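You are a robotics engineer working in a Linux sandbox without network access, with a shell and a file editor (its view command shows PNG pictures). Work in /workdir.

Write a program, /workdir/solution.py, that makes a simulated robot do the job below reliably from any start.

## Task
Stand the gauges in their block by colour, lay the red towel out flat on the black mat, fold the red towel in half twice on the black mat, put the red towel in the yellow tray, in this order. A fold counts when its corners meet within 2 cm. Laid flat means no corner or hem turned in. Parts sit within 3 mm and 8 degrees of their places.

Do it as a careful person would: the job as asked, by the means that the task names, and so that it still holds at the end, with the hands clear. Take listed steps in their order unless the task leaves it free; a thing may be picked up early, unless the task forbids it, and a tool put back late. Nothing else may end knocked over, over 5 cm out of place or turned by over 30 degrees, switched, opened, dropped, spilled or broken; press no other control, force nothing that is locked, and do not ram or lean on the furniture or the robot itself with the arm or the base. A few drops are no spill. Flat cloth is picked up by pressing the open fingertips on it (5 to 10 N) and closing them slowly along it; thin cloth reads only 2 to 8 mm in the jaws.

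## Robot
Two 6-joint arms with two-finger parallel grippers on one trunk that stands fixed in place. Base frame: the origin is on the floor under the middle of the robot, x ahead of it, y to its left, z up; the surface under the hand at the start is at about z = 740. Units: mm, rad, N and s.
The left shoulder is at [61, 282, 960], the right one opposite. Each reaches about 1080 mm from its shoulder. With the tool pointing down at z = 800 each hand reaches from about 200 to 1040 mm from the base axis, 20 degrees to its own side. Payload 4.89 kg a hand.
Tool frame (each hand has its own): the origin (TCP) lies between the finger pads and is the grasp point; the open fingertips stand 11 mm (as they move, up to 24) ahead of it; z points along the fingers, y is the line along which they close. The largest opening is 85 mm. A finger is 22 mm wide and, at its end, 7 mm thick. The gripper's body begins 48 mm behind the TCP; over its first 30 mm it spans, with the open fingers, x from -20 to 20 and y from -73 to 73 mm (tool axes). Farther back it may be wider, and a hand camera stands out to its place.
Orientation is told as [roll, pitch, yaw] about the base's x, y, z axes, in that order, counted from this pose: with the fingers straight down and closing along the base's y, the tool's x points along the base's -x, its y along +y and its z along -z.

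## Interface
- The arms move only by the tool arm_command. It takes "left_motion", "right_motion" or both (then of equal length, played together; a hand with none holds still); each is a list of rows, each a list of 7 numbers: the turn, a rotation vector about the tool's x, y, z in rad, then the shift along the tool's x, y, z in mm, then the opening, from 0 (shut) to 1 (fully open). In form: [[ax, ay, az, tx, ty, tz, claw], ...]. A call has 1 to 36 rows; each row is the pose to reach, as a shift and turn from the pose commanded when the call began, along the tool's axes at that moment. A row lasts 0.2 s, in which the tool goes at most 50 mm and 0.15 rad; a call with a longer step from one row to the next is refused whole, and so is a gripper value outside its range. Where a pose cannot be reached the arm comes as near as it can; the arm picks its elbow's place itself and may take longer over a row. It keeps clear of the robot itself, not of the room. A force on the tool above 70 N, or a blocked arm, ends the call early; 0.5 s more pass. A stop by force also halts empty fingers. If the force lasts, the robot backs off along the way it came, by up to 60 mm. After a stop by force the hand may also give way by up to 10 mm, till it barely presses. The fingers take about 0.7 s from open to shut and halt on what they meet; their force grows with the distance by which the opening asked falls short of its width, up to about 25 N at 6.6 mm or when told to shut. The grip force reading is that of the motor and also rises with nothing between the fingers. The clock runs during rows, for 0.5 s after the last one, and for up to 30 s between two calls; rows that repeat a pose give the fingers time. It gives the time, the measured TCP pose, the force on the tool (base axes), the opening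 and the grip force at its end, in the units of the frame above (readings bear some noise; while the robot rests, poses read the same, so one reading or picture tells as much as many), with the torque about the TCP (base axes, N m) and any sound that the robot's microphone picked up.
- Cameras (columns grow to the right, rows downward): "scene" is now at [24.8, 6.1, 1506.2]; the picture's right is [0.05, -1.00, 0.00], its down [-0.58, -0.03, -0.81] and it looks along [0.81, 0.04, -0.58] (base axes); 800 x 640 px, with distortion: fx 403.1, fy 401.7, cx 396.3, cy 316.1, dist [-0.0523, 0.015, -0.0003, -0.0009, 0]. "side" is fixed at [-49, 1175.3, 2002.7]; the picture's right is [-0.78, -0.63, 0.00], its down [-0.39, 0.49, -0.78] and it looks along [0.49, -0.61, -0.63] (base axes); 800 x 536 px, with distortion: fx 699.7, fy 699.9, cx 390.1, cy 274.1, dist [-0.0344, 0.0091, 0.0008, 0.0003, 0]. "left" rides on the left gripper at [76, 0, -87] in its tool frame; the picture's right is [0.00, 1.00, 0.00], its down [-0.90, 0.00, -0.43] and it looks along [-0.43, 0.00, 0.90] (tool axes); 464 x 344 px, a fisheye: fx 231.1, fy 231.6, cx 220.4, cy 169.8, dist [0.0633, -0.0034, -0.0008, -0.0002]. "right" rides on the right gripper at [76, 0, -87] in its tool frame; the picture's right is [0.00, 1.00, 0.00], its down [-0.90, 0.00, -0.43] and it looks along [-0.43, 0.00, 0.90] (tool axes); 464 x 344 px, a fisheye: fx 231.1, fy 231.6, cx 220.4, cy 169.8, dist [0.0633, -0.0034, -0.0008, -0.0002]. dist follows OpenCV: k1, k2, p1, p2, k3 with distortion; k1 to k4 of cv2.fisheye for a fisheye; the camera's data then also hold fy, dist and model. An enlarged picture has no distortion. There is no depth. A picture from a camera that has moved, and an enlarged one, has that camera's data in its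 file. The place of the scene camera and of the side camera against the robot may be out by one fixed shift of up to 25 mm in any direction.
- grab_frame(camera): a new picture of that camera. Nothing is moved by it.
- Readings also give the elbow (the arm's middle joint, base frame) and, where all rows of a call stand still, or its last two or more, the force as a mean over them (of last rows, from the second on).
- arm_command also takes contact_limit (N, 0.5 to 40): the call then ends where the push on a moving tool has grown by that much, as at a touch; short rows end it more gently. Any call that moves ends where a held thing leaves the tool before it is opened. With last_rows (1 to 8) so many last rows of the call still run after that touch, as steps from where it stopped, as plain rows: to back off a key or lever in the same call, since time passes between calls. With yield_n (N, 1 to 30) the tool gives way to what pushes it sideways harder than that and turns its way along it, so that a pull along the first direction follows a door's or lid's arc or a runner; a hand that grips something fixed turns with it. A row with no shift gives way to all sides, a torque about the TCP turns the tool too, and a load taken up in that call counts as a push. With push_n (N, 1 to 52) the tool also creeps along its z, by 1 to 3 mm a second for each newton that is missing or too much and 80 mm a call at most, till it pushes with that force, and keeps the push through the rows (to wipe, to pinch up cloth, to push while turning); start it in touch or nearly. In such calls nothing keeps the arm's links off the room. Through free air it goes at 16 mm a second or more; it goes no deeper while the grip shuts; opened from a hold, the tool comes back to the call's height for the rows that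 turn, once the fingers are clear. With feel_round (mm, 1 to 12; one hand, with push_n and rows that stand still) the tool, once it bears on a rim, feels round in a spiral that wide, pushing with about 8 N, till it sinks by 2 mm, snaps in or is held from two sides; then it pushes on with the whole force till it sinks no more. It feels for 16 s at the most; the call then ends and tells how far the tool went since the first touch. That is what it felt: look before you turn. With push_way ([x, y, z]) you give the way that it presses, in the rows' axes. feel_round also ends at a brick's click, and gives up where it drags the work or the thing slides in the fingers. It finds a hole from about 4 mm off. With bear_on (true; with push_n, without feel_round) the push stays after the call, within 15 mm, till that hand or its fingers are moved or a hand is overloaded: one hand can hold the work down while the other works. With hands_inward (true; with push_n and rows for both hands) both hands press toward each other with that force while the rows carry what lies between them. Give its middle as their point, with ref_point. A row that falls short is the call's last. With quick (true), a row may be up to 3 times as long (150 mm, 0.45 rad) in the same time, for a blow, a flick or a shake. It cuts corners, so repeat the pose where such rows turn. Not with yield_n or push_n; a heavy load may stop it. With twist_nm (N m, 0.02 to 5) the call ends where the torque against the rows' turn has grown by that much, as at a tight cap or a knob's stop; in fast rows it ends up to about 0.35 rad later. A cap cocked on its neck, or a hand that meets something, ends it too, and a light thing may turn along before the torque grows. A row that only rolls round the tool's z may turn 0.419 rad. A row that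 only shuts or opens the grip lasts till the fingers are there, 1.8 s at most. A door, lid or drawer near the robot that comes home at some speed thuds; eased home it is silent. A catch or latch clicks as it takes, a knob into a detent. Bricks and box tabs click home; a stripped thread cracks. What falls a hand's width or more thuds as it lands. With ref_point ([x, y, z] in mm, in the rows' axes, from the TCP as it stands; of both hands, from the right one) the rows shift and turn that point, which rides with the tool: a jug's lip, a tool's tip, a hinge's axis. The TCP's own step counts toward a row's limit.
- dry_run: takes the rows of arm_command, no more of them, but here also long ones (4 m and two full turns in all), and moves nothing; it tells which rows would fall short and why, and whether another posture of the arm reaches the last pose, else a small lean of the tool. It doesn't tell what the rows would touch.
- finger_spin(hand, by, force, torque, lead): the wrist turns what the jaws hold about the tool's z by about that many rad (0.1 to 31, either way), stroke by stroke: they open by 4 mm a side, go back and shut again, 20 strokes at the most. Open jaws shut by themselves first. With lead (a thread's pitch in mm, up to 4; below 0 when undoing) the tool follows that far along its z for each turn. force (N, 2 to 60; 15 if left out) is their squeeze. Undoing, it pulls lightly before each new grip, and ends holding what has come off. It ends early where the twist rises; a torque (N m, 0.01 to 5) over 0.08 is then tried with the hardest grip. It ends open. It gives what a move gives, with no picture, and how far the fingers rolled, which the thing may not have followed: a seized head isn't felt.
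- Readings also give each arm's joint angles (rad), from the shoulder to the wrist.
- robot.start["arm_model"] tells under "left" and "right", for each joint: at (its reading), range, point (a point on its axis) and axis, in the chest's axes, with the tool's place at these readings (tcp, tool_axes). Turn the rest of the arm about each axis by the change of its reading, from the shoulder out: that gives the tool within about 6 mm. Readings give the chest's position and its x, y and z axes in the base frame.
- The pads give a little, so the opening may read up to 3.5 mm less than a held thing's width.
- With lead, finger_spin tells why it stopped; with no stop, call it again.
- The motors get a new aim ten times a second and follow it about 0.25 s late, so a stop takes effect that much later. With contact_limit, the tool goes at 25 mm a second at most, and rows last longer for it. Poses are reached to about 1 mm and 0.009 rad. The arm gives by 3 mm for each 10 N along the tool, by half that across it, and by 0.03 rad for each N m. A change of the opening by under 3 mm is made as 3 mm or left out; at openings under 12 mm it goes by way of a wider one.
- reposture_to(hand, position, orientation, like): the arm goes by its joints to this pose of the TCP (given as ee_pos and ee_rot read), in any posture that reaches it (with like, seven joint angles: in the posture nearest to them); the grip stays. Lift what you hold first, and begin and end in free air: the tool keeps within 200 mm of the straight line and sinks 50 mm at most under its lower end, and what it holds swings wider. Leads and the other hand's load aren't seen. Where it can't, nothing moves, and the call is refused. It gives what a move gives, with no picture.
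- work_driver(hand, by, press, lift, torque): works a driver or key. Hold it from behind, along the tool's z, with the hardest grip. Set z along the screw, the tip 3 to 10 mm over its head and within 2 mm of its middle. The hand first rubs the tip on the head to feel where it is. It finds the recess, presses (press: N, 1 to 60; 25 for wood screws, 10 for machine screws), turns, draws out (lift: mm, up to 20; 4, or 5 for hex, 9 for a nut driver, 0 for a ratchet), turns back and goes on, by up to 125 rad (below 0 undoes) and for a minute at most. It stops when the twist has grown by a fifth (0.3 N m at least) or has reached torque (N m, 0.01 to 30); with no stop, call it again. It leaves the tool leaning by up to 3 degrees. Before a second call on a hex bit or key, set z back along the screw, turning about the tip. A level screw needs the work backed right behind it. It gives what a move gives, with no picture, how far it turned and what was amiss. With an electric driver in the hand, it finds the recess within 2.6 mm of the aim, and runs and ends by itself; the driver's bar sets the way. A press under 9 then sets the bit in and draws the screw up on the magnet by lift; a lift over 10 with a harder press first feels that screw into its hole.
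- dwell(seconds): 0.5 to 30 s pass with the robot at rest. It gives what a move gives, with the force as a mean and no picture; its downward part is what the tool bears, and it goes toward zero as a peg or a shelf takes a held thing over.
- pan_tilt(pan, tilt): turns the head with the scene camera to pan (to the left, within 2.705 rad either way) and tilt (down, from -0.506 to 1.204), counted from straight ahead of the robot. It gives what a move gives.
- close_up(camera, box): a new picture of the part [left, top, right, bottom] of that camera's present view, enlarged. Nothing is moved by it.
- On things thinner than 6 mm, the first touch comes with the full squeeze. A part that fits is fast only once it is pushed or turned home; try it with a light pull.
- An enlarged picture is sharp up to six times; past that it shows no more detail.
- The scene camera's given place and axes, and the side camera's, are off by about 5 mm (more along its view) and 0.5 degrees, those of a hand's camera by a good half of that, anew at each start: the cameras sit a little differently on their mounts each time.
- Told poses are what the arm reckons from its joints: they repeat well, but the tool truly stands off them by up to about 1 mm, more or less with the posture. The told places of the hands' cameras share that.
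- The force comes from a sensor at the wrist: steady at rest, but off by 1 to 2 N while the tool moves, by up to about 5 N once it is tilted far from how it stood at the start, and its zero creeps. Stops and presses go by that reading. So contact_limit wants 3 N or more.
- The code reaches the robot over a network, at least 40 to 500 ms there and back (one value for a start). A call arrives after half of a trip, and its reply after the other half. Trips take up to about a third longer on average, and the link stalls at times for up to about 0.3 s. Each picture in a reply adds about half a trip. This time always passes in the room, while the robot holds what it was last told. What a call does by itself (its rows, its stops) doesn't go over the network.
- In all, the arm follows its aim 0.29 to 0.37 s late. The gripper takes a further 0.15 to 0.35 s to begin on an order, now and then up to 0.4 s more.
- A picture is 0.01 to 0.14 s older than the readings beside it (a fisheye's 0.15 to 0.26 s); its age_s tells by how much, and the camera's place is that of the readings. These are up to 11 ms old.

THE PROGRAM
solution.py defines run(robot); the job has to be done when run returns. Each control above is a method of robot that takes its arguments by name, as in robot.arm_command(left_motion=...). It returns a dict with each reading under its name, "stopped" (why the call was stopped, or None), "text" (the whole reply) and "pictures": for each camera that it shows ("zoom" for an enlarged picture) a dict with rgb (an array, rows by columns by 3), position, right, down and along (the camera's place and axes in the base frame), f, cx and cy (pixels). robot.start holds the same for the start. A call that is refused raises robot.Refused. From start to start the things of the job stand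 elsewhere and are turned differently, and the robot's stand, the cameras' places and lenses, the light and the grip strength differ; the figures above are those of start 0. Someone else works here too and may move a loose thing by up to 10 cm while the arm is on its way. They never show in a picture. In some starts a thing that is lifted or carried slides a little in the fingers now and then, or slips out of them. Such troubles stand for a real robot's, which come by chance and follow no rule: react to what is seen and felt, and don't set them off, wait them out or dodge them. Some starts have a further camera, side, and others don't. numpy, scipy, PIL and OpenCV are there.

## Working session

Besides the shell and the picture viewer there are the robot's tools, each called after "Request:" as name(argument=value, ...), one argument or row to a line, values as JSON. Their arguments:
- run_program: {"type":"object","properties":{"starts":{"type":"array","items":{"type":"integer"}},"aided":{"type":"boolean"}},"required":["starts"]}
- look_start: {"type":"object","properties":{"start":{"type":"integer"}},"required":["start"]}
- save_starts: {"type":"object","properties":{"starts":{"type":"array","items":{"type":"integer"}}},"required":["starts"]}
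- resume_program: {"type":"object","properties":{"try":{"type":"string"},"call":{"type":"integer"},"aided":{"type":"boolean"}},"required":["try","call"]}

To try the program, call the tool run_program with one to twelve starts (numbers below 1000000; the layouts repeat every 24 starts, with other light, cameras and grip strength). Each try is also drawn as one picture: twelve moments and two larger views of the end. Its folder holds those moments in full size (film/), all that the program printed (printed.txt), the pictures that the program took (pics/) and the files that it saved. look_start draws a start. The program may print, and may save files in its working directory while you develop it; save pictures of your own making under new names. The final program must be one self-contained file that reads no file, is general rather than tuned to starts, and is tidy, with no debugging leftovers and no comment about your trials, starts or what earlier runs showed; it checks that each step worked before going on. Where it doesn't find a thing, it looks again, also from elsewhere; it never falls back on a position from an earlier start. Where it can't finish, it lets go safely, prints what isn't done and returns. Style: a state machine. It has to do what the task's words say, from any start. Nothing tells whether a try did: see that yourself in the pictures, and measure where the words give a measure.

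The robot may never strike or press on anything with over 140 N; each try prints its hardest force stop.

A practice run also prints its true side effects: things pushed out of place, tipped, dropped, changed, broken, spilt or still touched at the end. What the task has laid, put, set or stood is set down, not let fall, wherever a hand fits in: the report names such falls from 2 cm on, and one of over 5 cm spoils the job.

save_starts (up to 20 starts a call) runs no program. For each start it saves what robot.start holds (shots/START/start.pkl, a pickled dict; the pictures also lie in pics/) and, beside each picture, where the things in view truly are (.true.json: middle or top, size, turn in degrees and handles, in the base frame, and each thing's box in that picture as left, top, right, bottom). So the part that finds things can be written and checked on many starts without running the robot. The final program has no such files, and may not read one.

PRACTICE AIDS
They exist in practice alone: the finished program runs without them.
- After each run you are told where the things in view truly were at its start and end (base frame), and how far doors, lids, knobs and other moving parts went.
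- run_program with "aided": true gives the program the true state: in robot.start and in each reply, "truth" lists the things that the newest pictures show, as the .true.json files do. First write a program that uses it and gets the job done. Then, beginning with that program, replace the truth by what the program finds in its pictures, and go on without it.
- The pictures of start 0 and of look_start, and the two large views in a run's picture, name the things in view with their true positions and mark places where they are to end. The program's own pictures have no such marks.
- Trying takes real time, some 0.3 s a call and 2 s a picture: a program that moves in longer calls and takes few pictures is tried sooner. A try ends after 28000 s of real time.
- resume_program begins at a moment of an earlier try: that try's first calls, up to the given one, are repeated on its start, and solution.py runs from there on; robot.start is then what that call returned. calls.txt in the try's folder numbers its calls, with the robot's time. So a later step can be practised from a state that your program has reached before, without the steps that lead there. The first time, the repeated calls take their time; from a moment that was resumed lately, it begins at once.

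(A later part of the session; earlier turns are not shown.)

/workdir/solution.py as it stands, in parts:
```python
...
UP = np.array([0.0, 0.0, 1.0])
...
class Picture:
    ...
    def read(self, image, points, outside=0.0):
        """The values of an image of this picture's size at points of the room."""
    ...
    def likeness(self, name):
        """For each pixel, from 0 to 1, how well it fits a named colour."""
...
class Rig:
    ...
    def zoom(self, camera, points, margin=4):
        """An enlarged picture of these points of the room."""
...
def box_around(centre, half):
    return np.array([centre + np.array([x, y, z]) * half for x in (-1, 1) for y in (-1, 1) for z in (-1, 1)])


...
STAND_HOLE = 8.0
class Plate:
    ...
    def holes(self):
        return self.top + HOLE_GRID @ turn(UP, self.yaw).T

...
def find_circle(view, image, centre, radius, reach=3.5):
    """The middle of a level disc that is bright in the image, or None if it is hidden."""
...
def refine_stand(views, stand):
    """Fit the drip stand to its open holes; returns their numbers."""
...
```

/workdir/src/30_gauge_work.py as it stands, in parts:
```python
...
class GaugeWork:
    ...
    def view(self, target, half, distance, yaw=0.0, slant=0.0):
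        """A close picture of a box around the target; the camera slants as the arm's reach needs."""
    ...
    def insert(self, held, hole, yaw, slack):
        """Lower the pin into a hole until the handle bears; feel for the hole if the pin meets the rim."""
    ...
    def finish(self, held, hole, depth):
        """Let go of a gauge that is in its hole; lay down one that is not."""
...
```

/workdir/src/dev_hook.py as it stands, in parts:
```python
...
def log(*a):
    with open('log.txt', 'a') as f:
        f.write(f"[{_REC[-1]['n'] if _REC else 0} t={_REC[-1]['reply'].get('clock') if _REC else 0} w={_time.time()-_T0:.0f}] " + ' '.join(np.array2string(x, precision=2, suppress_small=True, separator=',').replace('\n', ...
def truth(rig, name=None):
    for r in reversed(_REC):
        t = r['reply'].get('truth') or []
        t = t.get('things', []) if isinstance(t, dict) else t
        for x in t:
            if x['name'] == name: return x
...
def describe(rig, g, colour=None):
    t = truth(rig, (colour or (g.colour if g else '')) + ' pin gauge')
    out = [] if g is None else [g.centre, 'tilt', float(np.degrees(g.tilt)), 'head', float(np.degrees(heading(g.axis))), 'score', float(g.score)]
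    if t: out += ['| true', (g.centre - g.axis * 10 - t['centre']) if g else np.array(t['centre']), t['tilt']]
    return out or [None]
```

```bash
cd /workdir; cat src/30_gauge_work.py; cat src/x3.py src/dev_hook.py
```

```text
# ---------------------------------------------------------------- working with the gauges

class Retry(Exception):
    """Something was not as expected: look again and choose anew."""


class Grasp:
    """A way to take a gauge: the tool's pose and opening, and how the gauge then sits in the tool."""

    def __init__(self, gauge, place, axes, opening, endwise=False):
        self.place, self.axes, self.opening, self.endwise = place, axes, opening, endwise
        self.colour = gauge.colour
        self.centre = axes.T @ (gauge.centre - place)
        self.axis = axes.T @ gauge.axis
        self.exit = unit(UP - axes[:, 2]) if gauge.tilt > 0.1 else UP

    def upright_at(self, tip, yaw):
        """The tool's pose that holds the gauge upright with the end of its pin at tip."""
        axes = tool(yaw, np.arctan2(-self.axis[0], -self.axis[2]))
        return tip + UP * TIP - axes @ self.centre, axes


class GaugeWork:
    """Brings the six gauges into the block with the left hand."""

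    hand = "left"

    def __init__(self, rig):
        self.rig = rig
        self.block, self.stand = new_block(), None
        self.gauges, self.open_holes = {}, set()
        self.attempts = dict.fromkeys(COLOURS, 0)

    @property
    def plates(self):
        return [self.block] + [self.stand] * (self.stand is not None)

    def hole(self, colour):
        return self.block.holes()[COLOURS.index(colour)]

    def seated(self, colour):
        gauge = self.gauges.get(colour)
        if gauge is None or gauge.tilt > 0.14:
            return False
        off = gauge.centre - UP * HANDLE_HALF - self.hole(colour)
        return norm(off[:2]) < 4 and abs(off[2]) < 3

    # -- looking

    def view(self, target, half, distance, yaw=0.0, slant=0.0):
        """A close picture of a box around the target; the camera slants as the arm's reach needs."""
        for slant in slant + np.arange(8) * 0.1:
            place, axes = viewpoint(target, distance, yaw, slant)
            if spare_reach(self.hand, place, axes) > 8:
                break
        self.rig.travel(self.hand, place, axes, FULL_OPEN, height=min(890.0, max(place[2], 860.0)), settle=2)
        return self.rig.zoom(self.hand, box_around(target, half))

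    def overview(self, shift=0.0):
        middle = vec(self.block.top[0] - 135, self.block.top[1] + 20, TABLE + 15)
        views = []
        for side in (-1, 1):
            place, axes = viewpoint(middle + (shift, side * 85, 0), 390, 0.0, 0.12)
            self.rig.travel(self.hand, place, axes, FULL_OPEN, settle=2)
            views.append(self.rig.zoom(self.hand, box_around(middle, np.array([190, 190, 0]))))
        return views, middle[:2] - (215, 220), middle[:2] + (215, 220)

    def find_block(self, scene):
        """Find the block from the head, then measure it and the hand camera from close by."""
        rig, block = self.rig, self.block
        if block.search([scene], (620, -100), (1000, 700), np.arange(-6, 6) * np.pi / 12) < 0.25:
            raise Failed("the gauge block is not in sight")
        views, low, high = self.overview()
        rig.balance(self.hand, views[0], low, high)
        rig.balance(self.hand, views[1], low, high)
        block.search(views[:1], block.top[:2] - 60, block.top[:2] + 60, np.arange(-18, 18) * np.pi / 36)
        rim = np.array([way(a) for a in np.arange(12) * np.pi / 6])

        def ring_match(yaw):
            block.yaw = yaw
            return sum(views[0].read(views[0].likeness(c), hole + rim * (radius - 1.5)).mean()
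                       for c, hole, radius in zip(COLOURS, block.holes(), block.radii))
        block.yaw = max((block.yaw, wrap(block.yaw + np.pi)), key=ring_match)
        close = [self.view(block.top, np.array([48, 72, 0]), 220, yaw, slant)
                 for yaw, slant in ((1.2, 0.3), (0, 0.75), (0, 0.2), (-1.2, 0.3))]
        rig.seat[self.hand], spread = calibrate(views + close, block)
        log('block', block.top, block.yaw * 1000, 'seat', rig.seat[self.hand] * [1, 1, 1, 57, 57, 57], spread)

    def survey(self):
        """Find the stand and all gauges; what is missing is looked for from other places."""
        self.gauges, views = {}, []
        for shift in (0.0, 70.0, -90.0):
            views, low, high = self.overview(shift)
            self.find_stand(views, low + 60, high - 60)
            wide = 90 * (shift != 0)
            for colour in COLOURS:
                if colour not in self.gauges:
                    gauge = find_gauge(colour, views, low - wide, high + wide, self.plates)
                    if gauge:
                        self.gauges[colour] = gauge
                    log('survey', colour, *describe(self.rig, gauge))
            if len(self.gauges) == len(COLOURS):
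                break

    def find_stand(self, views, low, high):
        stand = new_stand()
        fit = stand.search(views, low, high, np.arange(-18, 18) * np.pi / 36)
        self.open_holes = refine_stand(views, stand) if fit > 0.35 else set()
        self.stand = stand if fit > 0.35 else None
        log('stand', fit, stand.top, stand.yaw, self.open_holes)

    def locate(self, colour, views, near):
        gauge = find_gauge(colour, views, near[:2] - 40, near[:2] + 40, self.plates)
        log('locate', colour, *describe(self.rig, gauge))
        if gauge is None:
            raise Retry(f"the {colour} gauge is no longer where it was")
        self.gauges[colour] = gauge
        return gauge

    # -- planning

    def clearance(self, points, ignore=None):
        """How far points stay from the things on the table, and from the card behind the block."""
        low = points[points[:, 2] < TABLE + 110]
        things = self.plates + [g for c, g in self.gauges.items() if c != ignore]
        gaps = [thing.distance(low).min() for thing in things] if len(low) else []
        return min(gaps + [self.block.top[0] + 125 - points[:, 0].min() * 0 - points[:, 0].max(), 30.0])

    def room(self, place, axes, opening, exit_way, ignore, load=None):
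        """The clearance of the hand at a pose and on its way out; below zero if it cannot be there."""
        away = place + exit_way * 60
        spare = min(spare_reach(self.hand, p, axes) for p in (place, away, vec(away[:2], 890)))
        if spare < 8:
            return spare - 58
        points = hand_points(opening) @ axes.T + place
        if min(points[:, 2].min() - 0.5, arm_posture(self.hand, place, axes)[2][:, 2].min() - 75) < TABLE:
            return -40.0
        if load is not None:
            points = np.vstack([points, load])
        return self.clearance(np.vstack([points + exit_way * d for d in (0, 8, 18, 35)]), ignore)

    def upright_grasps(self, gauge):
        flat = heading(gauge.axes[:, 0])
        for yaw in wrap(flat + np.arange(8) * np.pi / 4):
            for lean in (0.17, 0.0):
                axes = tool(yaw, lean)
                place = gauge.centre - UP * 1.5 - axes[:, 2] * tip_ahead(20)
                place -= way(yaw) * (-10 * np.tan(lean))
                for opening in (40.0, 30.0):
                    yield Grasp(gauge, place, axes, opening), 1.2 * abs(yaw) + 3 * (lean == 0) + (opening < 40)

    def tilted_grasps(self, gauge):
        """Grasps across the handle from which a turn of the hand brings the gauge upright."""
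        for side in (1, -1):
            yaw = wrap(heading(gauge.axis * side))
            for final in np.radians((10, 25, 38, 50, 60, 68)):
                for final in (final, -final):
                    lean = final - side * gauge.tilt
                    if abs(lean) > 0.95 or final * side < -0.2:
                        continue
                    axes = tool(yaw, lean)
                    for along, opening in ((4, 36.0), (9, 36.0), (4, 28.0), (9, 28.0)):
                        place = self.reach_down(gauge.centre + gauge.axis * along, gauge, axes)
                        yield Grasp(gauge, place, axes, opening), (
                            4 * abs(abs(final) - min(0.87, gauge.tilt / 2)) + (opening < 36) + (along > 4))

    def reach_down(self, spot, gauge, axes, width=20.0):
        """The tool's place that has the pads at this spot, as deep as the ground lets the fingertips go."""
        under = [p.top[2] for p in self.plates if p.distance(vec(gauge.centre[:2], TABLE)) < 0]
        place = spot - axes[:, 2] * (tip_ahead(width) - 11)
        lowest = place[2] + axes[2, 2] * tip_ahead(width) - 11 * abs(axes[2, 0])
        return place + UP * max(0.0, (under[0] if under else TABLE) + 2.6 - lowest)

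    def shifting_grasps(self, gauge):
        """Grasps from straight above, across or end to end, that serve to lay a gauge down elsewhere."""
        for quarter in range(4):
            axes = tool(wrap(heading(gauge.axis) + quarter * np.pi / 2))
            if quarter % 2 == 0:
                for along, opening in ((0, 36.0), (0, 27.0), (10, 27.0), (-10, 27.0)):
                    place = self.reach_down(gauge.centre + gauge.axis * along, gauge, axes)
                    yield Grasp(gauge, place, axes, opening), abs(along) / 10 + (opening < 36)
            elif abs(gauge.axis[2]) < 0.2:
                for aside in (0, 3, -3, 6, -6):
                    for opening in (74.0, 68.0):
                        spot = gauge.centre - gauge.axis * PIN_LENGTH / 2 + axes[:, 0] * aside
                        place = self.reach_down(spot, gauge, axes, 58.0)
                        yield Grasp(gauge, place, axes, opening, True), 2 + abs(aside) / 4 + (opening < 74) / 2

    def best_grasp(self, gauge, candidates, usable=lambda grasp: True):
        """The grasp with the most room for the least cost, and its room."""
        rated = []
        for grasp, cost in candidates:
            room = self.room(grasp.place, grasp.axes, grasp.opening, grasp.exit, gauge.colour)
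            rated.append((min(room, 7.0) * 1.5 - cost, room, grasp))
        rated.sort(key=lambda r: -r[0])
        return next(((grasp, room) for _, room, grasp in rated[:12] if usable(grasp)), (None, -50.0))

    def best_yaw(self, grasp, hole):
        """The hand's yaw for standing the held gauge in a hole, and the room that it leaves."""
        handle = hole + UP * (HANDLE_HALF + 1) + Gauge.CORNERS * [1, 1, 0.99]
        best = (-np.inf, 0.0, -50.0)
        for yaw in sorted(np.arange(-7, 8) * np.pi / 8, key=abs):
            if 7.0 - abs(yaw) <= best[0]:
                break
            place, axes = grasp.upright_at(hole - UP * PIN_LENGTH, yaw)
            room = self.room(place, axes, 32.0, UP, grasp.colour, handle + UP * 7)
            best = max(best, (min(room, 7.0) - abs(yaw), yaw, room))
        return best[1:]

    def best_rest(self, grasp):
        """An open hole of the drip stand and a yaw for standing the held gauge there, with the room."""
        options = []
        for i in self.open_holes:
            hole = self.stand.holes()[i]
            others = [g.distance(hole + UP * 20) for c, g in self.gauges.items() if c != grasp.colour]
            if min(others, default=99) > 20:
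                yaw, room = self.best_yaw(grasp, hole)
                options.append((min(room, 7.0) - abs(yaw) - hole[0] / 100, i, yaw, room))
        return max(options)[1:] if options else (None, 0.0, -50.0)

    def plan(self, gauge):
        """What to do with a gauge next: (kind of move, grasp, room)."""
        if gauge.tilt < 0.1:
            hole = self.hole(gauge.colour)
            grasp, room = self.best_grasp(gauge, self.upright_grasps(gauge),
                                          lambda g: self.best_yaw(g, hole)[1] > 1.5)
            return "seat", grasp, room
        grasp, room = self.best_grasp(gauge, self.tilted_grasps(gauge), lambda g: self.best_rest(g)[2] > 3)
        if room > 2:
            return "raise", grasp, room
        other, other_room = self.best_grasp(gauge, self.shifting_grasps(gauge))
        return ("shift", other, other_room - 3) if other_room > room else ("raise", grasp, room - 3)

    def choose(self):
        """The gauge to handle next: leaning ones, then standing ones, then lying ones, given room."""
        def rank(gauge):
            kind = 0 if 0.1 < gauge.tilt < 1.2 else 1 if gauge.tilt <= 0.1 else 2
            return self.attempts[gauge.colour] // 4, kind, -self.hole(gauge.colour)[0]
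        waiting = sorted((g for c, g in self.gauges.items() if not self.seated(c) and self.attempts[c] < 10),
                         key=rank)
        rooms = []
        for gauge in waiting:
            kind, grasp, room = self.plan(gauge)
            log('choose', gauge.colour, kind, room)
            if room > 2:
                return gauge
            rooms.append(room if grasp else -np.inf)
        return waiting[int(np.argmax(rooms))] if rooms and max(rooms) > -12 else None

    # -- handling

    def holds(self):
        return self.rig.width(self.hand) > 13

    def carry(self, place, axes):
        self.rig.travel(self.hand, place, axes, settle=2)
        if not self.holds():
            raise Retry("the gauge has slipped from the fingers")
        if norm(self.rig.measured(self.hand)[0] - place) > 4:
            self.rig.travel(self.hand, place, axes, settle=2)

    def pick(self, gauge):
        """Measure the gauge from close by and take it; returns the kind of move and the grasp."""
        rig, hand, colour = self.rig, self.hand, gauge.colour
        self.attempts[colour] += 1
        half = np.array([42, 42, 25])
        kind, grasp, _ = self.plan(gauge)
        yaw = np.clip(split(grasp.axes)[0], -1.6, 1.6) if grasp else 0.0
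        views = [self.view(gauge.centre, half, 225, yaw, 0.0)]
        if kind != "seat":
            side = wrap(heading(gauge.axis) + np.pi / 2, np.pi)
            views.append(self.view(gauge.centre, half, 260, side, 0.6))
            gauge = self.locate(colour, views, gauge.centre)
            kind, grasp, _ = self.plan(gauge)
        if grasp is None:
            raise Retry(f"there is no room to take the {colour} gauge")
        rig.travel(hand, grasp.place + grasp.exit * 55, grasp.axes, grasp.opening, settle=3)
        views.append(rig.zoom(hand, box_around(gauge.centre, half * 0.8)))
        before, gauge = gauge, self.locate(colour, views, gauge.centre)
        if norm(gauge.centre - before.centre) > 8 or gauge.match(views[-1]) < 0.25:
            raise Retry(f"the {colour} gauge has moved")
        place = grasp.place + (gauge.centre - before.centre) * [1, 1, kind != "seat" and gauge.tilt < 1.2]
        if kind == "seat":
            place[2] += gauge.centre[2] - before.centre[2]
        axes = grasp.axes
        log('pick', colour, kind, place, np.degrees(split(axes)[0]), np.degrees(norm(split(axes)[1])), grasp.opening)
        rig.trim(hand, place + grasp.exit * (32 if kind == "seat" else 25), axes)
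        if rig.go(hand, place, step=5, contact_limit=5)["stopped"]:
            short = (rig.measured(hand)[0] - place) @ grasp.exit
            log('stopped short', short, rig.force(hand))
            rig.go(hand, rig.aim[hand][0] + grasp.exit * (1.5 if short < 4 else 45), step=15)
            if short >= 4:
                raise Retry(f"the fingers met something on their way to the {colour} gauge")
        rig.move({hand: [(None, None, w) for w in np.linspace(grasp.opening, 54 if grasp.endwise else 15, 6)[1:]]
                  + [(None, None, 0.0)]}, settle=3)
        held = Grasp(gauge, *rig.measured(hand), grasp.opening, grasp.endwise)
        width = rig.width(hand)
        log('gripped', width, rig.now['left_grasp_force'], rig.force(hand), held.centre, held.axis)
        if not (54 < width < 63 if grasp.endwise else 15 < width < 23):
            self.release(grasp.opening, grasp.exit)
            raise Retry(f"the fingers did not close on the {colour} gauge")
        held.centre[1] *= grasp.endwise
        del self.gauges[colour]
        rig.go(hand, rig.aim[hand][0] + grasp.exit * 32, step=12)
        return kind, held

    def release(self, opening, exit_way=UP):
        rig, hand = self.rig, self.hand
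        rig.squeeze(hand, opening, 4)
        rig.go(hand, rig.aim[hand][0] + exit_way * 45, step=15)

    def insert(self, held, hole, yaw, slack):
        """Lower the pin into a hole until the handle bears; feel for the hole if the pin meets the rim."""
        rig, hand = self.rig, self.hand
        rim, axes = held.upright_at(hole, yaw)
        down = (axes.T @ -UP).tolist()

        def depth():
            return rim[2] - rig.measured(hand)[0][2]

        rig.trim(hand, rim + UP * 4, axes)
        stopped = rig.go(hand, rim - UP * 6, step=1.5, contact_limit=4)["stopped"]
        log('enter', depth(), rig.force(hand), stopped and stopped[:40])
        if stopped and depth() < 5 and self.holds():
            reply = rig.move({hand: [HOLD] * 3}, push_n=8, feel_round=4 + slack, push_way=down)
            rig.aim[hand] = rig.measured(hand)
            log('felt', depth(), rig.measured(hand)[0] - rim, rig.force(hand), reply['text'][-300:].replace('\n', '|'))
        for limit in (6, 12):
            if 3 < depth() < PIN_LENGTH - 1.5 and self.holds():
                rig.go(hand, vec(rig.aim[hand][0][:2], rim[2] - PIN_LENGTH - 4), step=3, contact_limit=limit)
                log('down', depth(), rig.force(hand))
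        return depth()

    def seat(self, held):
        rig, hand, colour = self.rig, self.hand, held.colour
        hole = self.hole(colour)
        yaw, _ = self.best_yaw(held, hole)
        self.carry(*held.upright_at(hole + UP * 16, yaw))
        view = rig.zoom(hand, box_around(hole + UP * 22, np.array([28, 28, 30])))
        i = COLOURS.index(colour)
        ring = find_circle(view, view.likeness(colour), hole, self.block.radii[i])
        log('ring', None if ring is None else ring - hole, 'truth', *describe(rig, None, colour))
        if ring is not None:
            hole = ring
        depth = self.insert(held, hole, yaw, 0)
        self.finish(held, hole, depth)

    def finish(self, held, hole, depth):
        """Let go of a gauge that is in its hole; lay down one that is not."""
        if not self.holds():
            raise Retry("the gauge has slipped from the fingers")
        if depth < 9:
            self.rig.go(self.hand, self.rig.aim[self.hand][0] + UP * 25, step=10)
            self.shift(held)
            raise Retry(f"the {held.colour} gauge did not go into its hole")
        self.release(32.0)
        self.gauges[held.colour] = Gauge(held.colour, hole + UP * HANDLE_HALF, UP)
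        log('placed', *describe(self.rig, self.gauges[held.colour]))

    def raise_up(self, held):
        i, yaw, _ = self.best_rest(held)
        if i is None:
            return self.seat(held)
        hole = self.stand.holes()[i]
        self.carry(*held.upright_at(hole + UP * 16, yaw))
        self.rig.zoom(self.hand, box_around(hole + UP * 22, np.array([28, 28, 30])))
        self.finish(held, hole, self.insert(held, hole, yaw, 2))

    def shift(self, held):
        """Lay or stand the held gauge on a free part of the table, as it sits in the fingers."""
        rig, hand = self.rig, self.hand
        spots = level_grid(self.block.top[:2] - (265, 90), self.block.top[:2] + (-225, 130), 15, TABLE + 10)
        ring = np.array([way(a) * r for a in np.arange(8) * np.pi / 4 for r in (20, 45)])
        spot = max(spots.reshape(-1, 3), key=lambda s: self.clearance(s + ring) - norm(s - spots.mean((0, 1))) / 50)
        if held.endwise:
            axes = tool()
        elif abs(held.axis[2]) > 0.8:
            axes = held.upright_at(spot, 0.0)[1]
        else:
            axes = tool(np.pi / 2, np.arctan2(held.axis[2] * np.sign(held.axis[0]), abs(held.axis[0])))
        axis = axes @ held.axis
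        centre = vec(spot[:2], TABLE + max(HANDLE_FLAT, TIP * abs(axis[2])))
        place = centre - axes @ held.centre
        self.carry(place + UP * 14, axes)
        rig.go(hand, place - UP * 8, step=2.5, contact_limit=3.5)
        rig.go(hand, rig.aim[hand][0] + UP * 0.8)
        self.release(76.0 if held.endwise else 36.0)
        self.gauges[held.colour] = Gauge(held.colour, centre, axis)

    def handle(self, gauge):
        kind, held = self.pick(gauge)
        {"seat": self.seat, "raise": self.raise_up, "shift": self.shift}[kind](held)
def run(robot):
    rig=Rig(robot)
    rig.move({'left':[(vec(480,620,1050),tool(),85)],'right':[(vec(480,-560,1050),tool(),85)]})
    rig.call('pan_tilt',pan=0.05,tilt=0.72); sc=rig.look('scene')
    rig.balance('scene',sc,(620,-500),(1050,550))
    w=GaugeWork(rig); w.find_block(sc); w.survey()
    for i in range(30):
        g=w.choose()
        if g is None: break
        try: w.handle(g)
        except Retry as e:
            log('RETRY',e); w.survey()
    w.survey()
    print('seated',[c for c in COLOURS if w.seated(c)],w.attempts)


# ---- development only
import time as _time, pickle as _pickle, traceback as _tb, os as _os
_REC = []
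_T0 = _time.time()
def log(*a):
    with open('log.txt', 'a') as f:
        f.write(f"[{_REC[-1]['n'] if _REC else 0} t={_REC[-1]['reply'].get('clock') if _REC else 0} w={_time.time()-_T0:.0f}] " + ' '.join(np.array2string(x, precision=2, suppress_small=True, separator=',').replace('\n', '') if isinstance(x, np.ndarray) else (f'{x:.2f}' if isinstance(x, float) else str(x)) for x in a) + '\n')
def truth(rig, name=None):
    for r in reversed(_REC):
        t = r['reply'].get('truth') or []
        t = t.get('things', []) if isinstance(t, dict) else t
        for x in t:
            if x['name'] == name: return x
class _Spy:
    def __init__(s, robot):
        s._r = robot; s.start = robot.start; s.Refused = robot.Refused; s._keep('start', {}, robot.start)
    def _keep(s, name, args, reply):
        r = {k: v for k, v in reply.items() if k != 'pictures'}
        r['pictures'] = {c: {k: (cv2.imencode('.png', v)[1] if k == 'rgb' and _KEEP else None if k == 'rgb' else v) for k, v in p.items()} for c, p in reply.get('pictures', {}).items()}
        _REC.append(dict(n=len(_REC), name=name, args=args, reply=r, wall=_time.time() - _T0))
    def __getattr__(s, name):
        def f(**a):
            r = getattr(s._r, name)(**a); s._keep(name, a, r); return r
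        return f
_KEEP = False
_run = run
def run(robot):
    try:
        _run(_Spy(robot))
    except Exception:
        log(_tb.format_exc()); print(_tb.format_exc()[-600:])
    finally:
        _pickle.dump(_REC, open('rec.pkl', 'wb'))
def describe(rig, g, colour=None):
    t = truth(rig, (colour or (g.colour if g else '')) + ' pin gauge')
    out = [] if g is None else [g.centre, 'tilt', float(np.degrees(g.tilt)), 'head', float(np.degrees(heading(g.axis))), 'score', float(g.score)]
    if t: out += ['| true', (g.centre - g.axis * 10 - t['centre']) if g else np.array(t['centre']), t['tilt']]
    return out or [None]
```

```bash
cd /workdir; cat dev/p1.py dev/recs.py dev/m2.py; cat dev/build.sh 2>/dev/null; cat src/x1.py; ls runs | head -50
```

```text
import sys,time; sys.path.insert(0,'dev'); import recs
exec(open('solution.py').read())
from m2 import truth as tr
log=lambda *a: None
np.set_printoptions(precision=1,suppress=True,linewidth=200)
d=_pickle.load(open('shots/0/start.pkl','rb'))
print(arm_posture('left',np.array(d['left_ee_pos']),tool()), arm_posture('right',vec(736,-122,1244),tool())[1])
for s in [0,1,3,4,6,11,13,16,17,18,21,22]:
    R=recs.load(f'005_start{s}'); P=[recs.pic(r,Picture) for r in R[1:] if r['reply']['pictures']]
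    T=tr(s); my=T['black mat']['top'][1]
    class Rb: start=_pickle.load(open(f'shots/{s}/start.pkl','rb'))
    rig=Rig(Rb); w=GaugeWork(rig); rig.balance('scene',P[0],(620,-500),(1050,550))
    sc=w.block.search([P[0]], (620, -100), (1000, 700), np.arange(-6, 6) * np.pi / 12); print(s,round(sc,2),w.block.top-[920,my+340,0],round(w.block.yaw,2),end=' ')
    w.block.top=vec(920,my+340,768); w.block.yaw=0
    rig.balance('left',P[3],(600,my+200),(950,my+550))
    for q in P[2:]: q.white=rig.white['left']
    w.find_stand([P[3]],(700,my+250),(850,my+450)); k=8
    for c in COLOURS:
        tt=T[c+' pin gauge']; cc=np.array(tt['centre'])
        if tt['tilt']>5 or c=='black': w.gauges[c]=find_gauge(c,P[k:k+2],cc[:2]-45,cc[:2]+45,w.plates); k+=2
        else: w.gauges[c]=Gauge(c,cc+UP*10,UP)
    t=time.time()
    for i in range(14):
        g=w.choose()
        if g is None: break
        kind,gr,room=w.plan(g); print(f'{g.colour}:{kind}{"E" if gr.endwise else ""}({room:.0f},y{np.degrees(split(gr.axes)[0]):.0f})',end=' ')
        if kind=='seat': w.gauges[g.colour]=Gauge(g.colour,w.hole(g.colour)+UP*20,UP)
        elif kind=='raise': j,yaw,r=w.best_rest(gr); print(f'[h{j} y{np.degrees(yaw):.0f} l{np.degrees(np.arctan2(-gr.axis[0],-gr.axis[2])):.0f} r{r:.0f}]',end=' '); w.gauges[g.colour]=Gauge(g.colour,w.stand.holes()[j]+UP*20,UP)
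        else: w.gauges[g.colour]=Gauge(g.colour,vec(670,my+400,750),way(np.pi/2))
    print(sum(w.seated(c) for c in COLOURS),f'{time.time()-t:.0f}s')
import pickle,glob,sys,cv2,numpy as np
def load(run):
    R=pickle.load(open(f'/workdir/runs/{run}/rec.pkl','rb'))
    files=sorted(f for f in glob.glob(f'/workdir/runs/{run}/pics/*.png') if '/000_' not in f); i=0
    for r in R:
        for c,p in r['reply']['pictures'].items():
            if r['name']=='start': p['file']=f'/workdir/runs/{run}/pics/000_{c}.png'
            elif i<len(files): p['file']=files[i]; i+=1
    return R
def pic(r,Picture,c=None):
    p=dict(r['reply']['pictures'][c] if c else next(iter(r['reply']['pictures'].values())))
    p['rgb']=cv2.imread(p['file'])[...,::-1].copy() if p.get('rgb') is None else cv2.imdecode(p['rgb'],1)
    return Picture(p)
def things(r):
    t=r['reply'].get('truth') or []
    t=t.get('things',[]) if isinstance(t,dict) else t
    return {x['name']:x for x in t}
import pickle, json, cv2, numpy as np
def truth(s):
    T={}
    for c in ['scene','left','right','side']:
        try:
            for t in json.load(open(f'shots/{s}/pics/000_{c}.true.json'))['things']: T[t['name']]=t
        except FileNotFoundError: pass
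    return T
if __name__=='__main__':
  names=set()
  for s in range(40):
    T=truth(s); names|=set(T)
    m=T['black mat']['top']
    o=f"{s:2d} mat{m[0]:.0f},{m[1]:.0f} "
    for c in ['red','orange','yellow','green','blue','black']:
        t=T.get(c+' pin gauge')
        if t: o+=f"{c[:3]}({t['centre'][0]:.0f},{t['centre'][1]-m[1]:.0f},{t['centre'][2]-740:.0f}"+(f" t{t['tilt']}" if t['tilt'] else '')+") "
    t=T['towel tray']; o+=f"tray{t['top'][0]:.0f},{t['top'][1]:.0f},{t['yaw']:.0f}"
    if s<24 or s in(24,25,26): print(o)
  print(names)
import time
def own(r):
    for t in r.get('truth',{}).get('things',[]) if isinstance(r.get('truth'),dict) else r.get('truth',[]):
        if t['name']=='red towel': return t
def box_of(view,pts,pad=10):
    uv=view.pixel(pts); lo=np.maximum(uv.min(0)-pad,0); hi=np.minimum(uv.max(0)+pad,view.size-1)
    return vec(lo,hi)
def run(robot):
    rig=Rig(robot); T0=time.time()
    def log(tag,h='right'):
        n=rig.now; t=own(n)
        print(f"{tag}: t={n['clock']} wall={time.time()-T0:.0f} pos={n[h+'_ee_pos']} F={n[h+'_wrist_force']} w={n[h+'_grip_width']} gf={n[h+'_grasp_force']} stop={n['stopped']}", t and (t['own_corners'],t['lies_open']))
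    t=own(robot.start); c=np.array(t['own_corners'][3]); mid=np.array(t['centre'])
    key=round(c[0]); print('key',key)
    variant={660:0}.get(key, 1 if key>680 else 2)
    d=unit(vec((mid-c)[:2],0)); 
    rig.move({'left':[(vec(500,560,1100),tool(),85)],'right':[(vec(c[:2],900),tool(),40)]}); log('over')
    rig.call('pan_tilt',pan=0,tilt=0.62); sc=rig.look('scene'); log('pic')
    if variant==0:
        yaw=wrap(heading(d),np.pi); g=c+d*28; w=36
    elif variant==1:
        yaw=wrap(heading(d)+np.pi/2,np.pi); g=c+d*15; w=40
    else:
        yaw=wrap(heading(d)+np.pi/2,np.pi); g=c+d*25; w=30
    print('variant',variant,yaw)
    R=tool(yaw)
    rig.go('right',vec(g[:2],TABLE+tip_ahead(w)+10),R,w,settle=1); log('low')
    r=rig.go('right',vec(g[:2],TABLE+tip_ahead(w)-5),step=5,contact_limit=4); log('touch'); print(r['text'][:300])
    p=rig.aim['right'][0]
    r=rig.move({'right':[(p,R,w)]*2+[(p,R,w*(1-i/8)) for i in range(1,9)]+[(p,R,0)]*2},push_n=7); log('pinched'); print(r['text'][:300])
    rig.aim['right']=rig.measured('right')
    rig.go('right',vec(g[:2],830),R,0,step=25); log('lift')
    rig.look('right')
    rig.move({'right':[(vec(g[:2],1200),R,0),(vec(760,-80,1260),tool(),0)]}); log('hang')
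    B=box_of(sc,[[760,-260,1280],[760,100,1280],[760,-260,780],[760,100,780]])
    rig.zoom('scene',B); log('z')
    rig.go('right',axes=tool(1.2)); rig.zoom('scene',B); log('z')
    rig.go('right',axes=tool(-1.2)); rig.zoom('scene',B); log('z')
    rig.move({'right':[(vec(800,200,1200),tool(),0),(vec(800,200,1150),None,0)]}); log('pre')
    rig.move({'right':[(vec(800,-170,790),None,0)]},step=25); log('laid')
    rig.move({'right':[(vec(800,-190,770),None,0),(None,None,40),(None,None,40),(None,None,40),(vec(780,-330,950),None,40)]}); log('let go')
    B=box_of(sc,[[620,-230,740],[620,290,740],[1080,-230,740],[1080,290,740]])
    rig.zoom('scene',B); log('z')
003_start0
004_start0
004_start12
004_start2
005_start0
005_start1
005_start11
005_start13
005_start16
005_start17
005_start18
005_start21
005_start22
005_start3
005_start4
005_start6
```

```bash
cd /workdir; python3 - <<'E'
import re
p='src/30_gauge_work.py'; s=open(p).read()
s=s.replace("self.block.top[0] + 125 - points[:, 0].min() * 0 - points[:, 0].max()","self.block.top[0] + 125 - points[:, 0].max()")
s=s.replace("""        self.open_holes = refine_stand(views, stand) if fit > 0.35 else set()
        self.stand = stand if fit > 0.35 else None
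        log('stand', fit, stand.top, stand.yaw, self.open_holes)""","""        self.stand = stand if fit > 0.35 else None
        seen = refine_stand(views, stand) if self.stand else None
        log('stand', fit, stand.top, stand.yaw, seen, truth(None, 'drip stand'))""")
s=s.replace("self.gauges, self.open_holes = {}, set()","self.gauges = {}")
s=s.replace("""        for i in self.open_holes:
            hole = self.stand.holes()[i]
""","""        for i, hole in enumerate(self.stand.holes() if self.stand else []):
""")
s=s.replace("""        self.rig.zoom(self.hand, box_around(hole + UP * 22, np.array([28, 28, 30])))
        self.finish(held, hole, self.insert(held, hole, yaw, 2))""","""        view = self.rig.zoom(self.hand, box_around(hole + UP * 22, np.array([28, 28, 30])))
        seen = find_circle(view, view.likeness("black"), hole, STAND_HOLE)
        log('stand hole', None if seen is None else seen - hole, 'truth', *describe(self.rig, None, held.colour))
        self.finish(held, hole, self.insert(held, hole, yaw, 2))""")
open(p,'w').write(s)
E
cat > dev/build.sh <<'E'
#!/bin/bash
# usage: build.sh main-file(s)
cd /workdir; cat src/[1-6]*.py "$@" src/dev_hook.py > solution.py; python3 -m py_compile solution.py && echo built
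E
chmod +x dev/build.sh; dev/build.sh src/x3.py; python3 -c "
import sys; sys.path.insert(0,'dev')
from m2 import truth
print(truth(0).keys()); print(truth(0)['red pin gauge'])"
```

```text
built
dict_keys(['red pin gauge', 'orange pin gauge', 'yellow pin gauge', 'green pin gauge', 'blue pin gauge', 'black pin gauge', 'red towel', 'black mat', 'towel tray', 'grey drip stand', 'yellow tray'])
{'name': 'red pin gauge', 'centre': [699.0, 373.0, 751.0], 'size': [21.0, 21.0, 60.0], 'yaw': -89.0, 'tilt': 90, 'foot_top_z': [736.0, 765.0], 'box': [344, 395, 367, 412]}
```

Request:
run_program(
  starts=[0,1,3,4,16,21],
  aided=true,
)

```text
start 0: the program ran to its end; ended at 318 s after 161 calls; force stops 0; side effects: none; picture: runs/006_start0/film.png
truly, at the start (base frame, mm): red pin gauge middle [699.0, 373.0, 751.0], turned -89.0 degrees; orange pin gauge middle [831.0, 287.0, 751.0], turned 4.0 degrees; yellow pin gauge middle [700.0, 322.0, 770.0], turned -101.0 degrees; green pin gauge middle [691.0, 480.0, 770.0], turned 111.0 degrees; blue pin gauge middle [637.0, 313.0, 770.0], turned -44.0 degrees; black pin gauge middle [809.0, 382.0, 774.0], turned -92.0 degrees; red towel middle [695.0, -354.0, 760.0], its own corners [[702.0, -393.0, 743.0], [715.0, -438.0, 763.0], [728.0, -441.0, 770.0], [660.0, -225.0, 741.0]], 26% lying open; black mat top [850.0, 30.0, 742.0], turned -90.0 degrees; towel tray top [999.0, -385.0, 744.0], turned -90.0 degrees; grey drip stand middle [782.0, 383.0, 752.0], turned -92.0 degrees; yellow tray middle [999.0, -385.0, 755.0], turned -90.0 degrees
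truly, at the end (base frame, mm): red pin gauge middle [948.0, 420.0, 779.0], turned 164.0 degrees; orange pin gauge middle [948.0, 370.0, 779.0], turned 129.0 degrees; yellow pin gauge middle [948.0, 320.0, 779.0], turned -123.0 degrees; green pin gauge middle [893.0, 420.0, 779.0], turned 99.0 degrees; blue pin gauge middle [893.0, 370.0, 779.0], turned -32.0 degrees; black pin gauge middle [893.0, 320.0, 779.0], turned -87.0 degrees; red towel middle [695.0, -354.0, 760.0], its own corners [[702.0, -393.0, 743.0], [715.0, -438.0, 763.0], [728.0, -441.0, 770.0], [660.0, -225.0, 741.0]], 26% lying open; black mat top [850.0, 30.0, 742.0], turned -90.0 degrees; towel tray top [999.0, -385.0, 744.0], turned -90.0 degrees; grey drip stand middle [782.0, 383.0, 752.0], turned -92.0 degrees; leaflet middle [1183.0, 350.0, 873.0], turned -91.0 degrees
seated ['red', 'orange', 'yellow', 'green', 'blue'] {'red': 2, 'orange': 2, 'yellow': 1, 'green': 1, 'blue': 1, 'black': 1}

start 1: the program ran to its end; ended at 293 s after 159 calls; force stops 0; side effects: none; picture: runs/006_start1/film.png
truly, at the start (base frame, mm): red pin gauge middle [679.0, 311.0, 750.0], turned 57.0 degrees; orange pin gauge middle [760.0, 227.0, 770.0], turned -8.0 degrees; yellow pin gauge middle [680.0, 235.0, 770.0], turned -94.0 degrees; green pin gauge middle [792.0, 433.0, 770.0], turned -177.0 degrees; blue pin gauge middle [802.0, 470.0, 770.0], turned -1.0 degrees; black pin gauge middle [850.0, 340.0, 767.0], turned -28.0 degrees; red towel middle [732.0, -362.0, 758.0], its own corners [[721.0, -381.0, 741.0], [746.0, -447.0, 758.0], [783.0, -449.0, 744.0], [714.0, -268.0, 741.0]], 23% lying open; black mat top [850.0, -20.0, 742.0], turned -90.0 degrees; towel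 tray top [1087.0, -376.0, 744.0], turned -88.0 degrees; grey drip stand middle [780.0, 320.0, 752.0], turned -90.0 degrees
truly, at the end (base frame, mm): red pin gauge middle [947.0, 369.0, 779.0], turned 88.0 degrees; orange pin gauge middle [948.0, 320.0, 779.0], turned -66.0 degrees; yellow pin gauge middle [948.0, 270.0, 779.0], turned -74.0 degrees; green pin gauge middle [893.0, 370.0, 779.0], turned 112.0 degrees; blue pin gauge middle [893.0, 319.0, 779.0], turned 16.0 degrees; black pin gauge middle [893.0, 270.0, 779.0], turned -25.0 degrees; red towel middle [732.0, -362.0, 758.0], its own corners [[721.0, -381.0, 741.0], [746.0, -447.0, 758.0], [783.0, -449.0, 744.0], [714.0, -268.0, 741.0]], 23% lying open; black mat top [850.0, -20.0, 742.0], turned -90.0 degrees; towel tray top [1087.0, -376.0, 744.0], turned -88.0 degrees; grey drip stand middle [780.0, 320.0, 752.0], turned -90.0 degrees; leaflet middle [1166.0, 311.0, 873.0], turned -89.0 degrees
seated ['red', 'yellow', 'green', 'blue'] {'red': 2, 'orange': 1, 'yellow': 1, 'green': 1, 'blue': 1, 'black': 2}

start 3: the program ran to its end; ended at 277 s after 143 calls; force stops 0; side effects: none; picture: runs/006_start3/film.png
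truly, at the start (base frame, mm): red pin gauge middle [753.0, 470.0, 774.0], turned -90.0 degrees; orange pin gauge middle [821.0, 352.0, 752.0], turned -179.0 degrees; yellow pin gauge middle [676.0, 418.0, 770.0], turned 39.0 degrees; green pin gauge middle [732.0, 562.0, 770.0], turned 15.0 degrees; blue pin gauge middle [743.0, 612.0, 770.0], turned 159.0 degrees; black pin gauge middle [851.0, 530.0, 770.0], turned 60.0 degrees; red towel middle [720.0, -260.0, 763.0], its own corners [[699.0, -278.0, 741.0], [706.0, -336.0, 759.0], [710.0, -346.0, 751.0], [692.0, -154.0, 741.0]], 22% lying open; black mat top [850.0, 130.0, 742.0], turned -90.0 degrees; towel tray top [1079.0, -261.0, 744.0], turned -59.0 degrees; grey drip stand middle [780.0, 470.0, 752.0], turned -90.0 degrees
truly, at the end (base frame, mm): red pin gauge middle [948.0, 519.0, 779.0], turned -86.0 degrees; orange pin gauge middle [948.0, 469.0, 779.0], turned -82.0 degrees; yellow pin gauge middle [948.0, 419.0, 779.0], turned 20.0 degrees; green pin gauge middle [893.0, 519.0, 779.0], turned 15.0 degrees; blue pin gauge middle [893.0, 469.0, 779.0], turned 162.0 degrees; black pin gauge middle [894.0, 419.0, 779.0], turned 59.0 degrees; red towel middle [720.0, -260.0, 763.0], its own corners [[699.0, -278.0, 741.0], [706.0, -336.0, 759.0], [710.0, -346.0, 751.0], [692.0, -154.0, 741.0]], 22% lying open; black mat top [850.0, 130.0, 742.0], turned -90.0 degrees; towel tray top [1079.0, -261.0, 744.0], turned -59.0 degrees; grey drip stand middle [780.0, 470.0, 752.0], turned -90.0 degrees; leaflet middle [1159.0, 466.0, 873.0], turned -82.0 degrees
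seated ['red', 'orange', 'yellow', 'green', 'blue'] {'red': 1, 'orange': 2, 'yellow': 1, 'green': 1, 'blue': 1, 'black': 1}

start 4: the program ran to its end; ended at 316 s after 164 calls; force stops 0; side effects: none; picture: runs/006_start4/film.png
truly, at the start (base frame, mm): red pin gauge middle [708.0, 293.0, 750.0], turned -168.0 degrees; orange pin gauge middle [815.0, 250.0, 770.0], turned 21.0 degrees; yellow pin gauge middle [755.0, 257.0, 750.0], turned -9.0 degrees; green pin gauge middle [840.0, 414.0, 774.0], turned -97.0 degrees; blue pin gauge middle [646.0, 268.0, 770.0], turned -178.0 degrees; black pin gauge middle [833.0, 365.0, 774.0], turned -97.0 degrees; red towel middle [716.0, -390.0, 762.0], its own corners [[697.0, -409.0, 741.0], [729.0, -479.0, 747.0], [673.0, -446.0, 771.0], [749.0, -326.0, 741.0]], 20% lying open; black mat top [850.0, -20.0, 742.0], turned -90.0 degrees; towel tray top [1073.0, -411.0, 744.0], turned -82.0 degrees
truly, at the end (base frame, mm): red pin gauge middle [947.0, 369.0, 779.0], turned 89.0 degrees; orange pin gauge middle [947.0, 319.0, 779.0], turned 38.0 degrees; yellow pin gauge middle [948.0, 270.0, 779.0], turned 10.0 degrees; green pin gauge middle [893.0, 369.0, 779.0], turned -67.0 degrees; blue pin gauge middle [893.0, 319.0, 779.0], turned 165.0 degrees; black pin gauge middle [893.0, 269.0, 779.0], turned -103.0 degrees; red towel middle [716.0, -390.0, 762.0], its own corners [[697.0, -409.0, 741.0], [729.0, -479.0, 747.0], [673.0, -446.0, 771.0], [749.0, -326.0, 741.0]], 20% lying open; black mat top [850.0, -20.0, 742.0], turned -90.0 degrees; towel tray top [1073.0, -411.0, 744.0], turned -82.0 degrees; grey drip stand middle [807.0, 368.0, 752.0], turned -97.0 degrees; leaflet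 middle [1161.0, 343.0, 873.0], turned -87.0 degrees
seated ['red', 'yellow', 'blue'] {'red': 2, 'orange': 1, 'yellow': 2, 'green': 1, 'blue': 1, 'black': 1}

start 16: the program ran to its end; ended at 547 s after 279 calls; force stops 0; side effects: none; picture: runs/006_start16/film.png
truly, at the start (base frame, mm): red pin gauge middle [662.0, 322.0, 750.0], turned -4.0 degrees; orange pin gauge middle [839.0, 320.0, 750.0], turned 165.0 degrees; yellow pin gauge middle [733.0, 267.0, 770.0], turned -72.0 degrees; green pin gauge middle [848.0, 441.0, 765.0], turned -108.0 degrees; blue pin gauge middle [737.0, 517.0, 770.0], turned -99.0 degrees; black pin gauge middle [850.0, 382.0, 767.0], turned -142.0 degrees; red towel middle [736.0, -328.0, 760.0], its own corners [[728.0, -345.0, 741.0], [735.0, -409.0, 752.0], [726.0, -402.0, 758.0], [689.0, -218.0, 741.0]], 22% lying open; black mat top [850.0, 30.0, 742.0], turned -90.0 degrees; towel tray top [1047.0, -350.0, 744.0], turned -61.0 degrees; grey drip stand middle [780.0, 370.0, 752.0], turned -90.0 degrees
truly, at the end (base frame, mm): red pin gauge middle [948.0, 419.0, 779.0], turned 81.0 degrees; orange pin gauge middle [948.0, 369.0, 779.0], turned 8.0 degrees; yellow pin gauge middle [948.0, 320.0, 779.0], turned -64.0 degrees; green pin gauge middle [893.0, 419.0, 779.0], turned 64.0 degrees; blue pin gauge middle [894.0, 370.0, 779.0], turned -109.0 degrees; black pin gauge middle [894.0, 319.0, 779.0], turned -147.0 degrees; red towel middle [736.0, -328.0, 760.0], its own corners [[728.0, -345.0, 741.0], [735.0, -409.0, 752.0], [726.0, -402.0, 758.0], [689.0, -218.0, 741.0]], 22% lying open; black mat top [850.0, 30.0, 742.0], turned -90.0 degrees; towel tray top [1047.0, -350.0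, 744.0], turned -61.0 degrees; grey drip stand middle [776.0, 365.0, 752.0], turned -92.0 degrees; leaflet middle [1175.0, 372.0, 873.0], turned -90.0 degrees
seated ['red', 'orange', 'yellow', 'green', 'blue'] {'red': 2, 'orange': 5, 'yellow': 1, 'green': 4, 'blue': 1, 'black': 3}

start 21: the program ran to its end; ended at 417 s after 208 calls; force stops 0; side effects: none; picture: runs/006_start21/film.png
truly, at the start (base frame, mm): red pin gauge middle [689.0, 347.0, 751.0], turned -85.0 degrees; orange pin gauge middle [822.0, 216.0, 770.0], turned 70.0 degrees; yellow pin gauge middle [762.0, 220.0, 770.0], turned -48.0 degrees; green pin gauge middle [792.0, 383.0, 774.0], turned -79.0 degrees; blue pin gauge middle [654.0, 301.0, 770.0], turned 25.0 degrees; black pin gauge middle [833.0, 385.0, 751.0], turned 168.0 degrees; red towel middle [718.0, -393.0, 759.0], its own corners [[713.0, -412.0, 741.0], [721.0, -473.0, 747.0], [734.0, -501.0, 741.0], [696.0, -283.0, 741.0]], 21% lying open; black mat top [850.0, -20.0, 742.0], turned -90.0 degrees; towel tray top [1015.0, -412.0, 744.0], turned -101.0 degrees; grey drip stand middle [775.0, 328.0, 752.0], turned -79.0 degrees
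truly, at the end (base frame, mm): red pin gauge middle [947.0, 370.0, 779.0], turned -159.0 degrees; orange pin gauge middle [948.0, 320.0, 779.0], turned 68.0 degrees; yellow pin gauge middle [947.0, 269.0, 779.0], turned -27.0 degrees; green pin gauge middle [893.0, 370.0, 779.0], turned -65.0 degrees; blue pin gauge middle [893.0, 320.0, 779.0], turned 9.0 degrees; black pin gauge middle [833.0, 385.0, 751.0], turned 168.0 degrees; red towel middle [718.0, -393.0, 759.0], its own corners [[713.0, -412.0, 741.0], [721.0, -473.0, 747.0], [734.0, -501.0, 741.0], [696.0, -283.0, 741.0]], 21% lying open; black mat top [850.0, -20.0, 742.0], turned -90.0 degrees; towel tray top [1015.0, -412.0, 744.0], turned -101.0 degrees; grey drip stand middle [775.0, 328.0, 752.0], turned -79.0 degrees; leaflet middle [1177.0, 320.0, 873.0], turned -93.0 degrees
seated ['red', 'orange', 'yellow', 'green', 'blue'] {'red': 2, 'orange': 1, 'yellow': 1, 'green': 1, 'blue': 1, 'black': 10}
```

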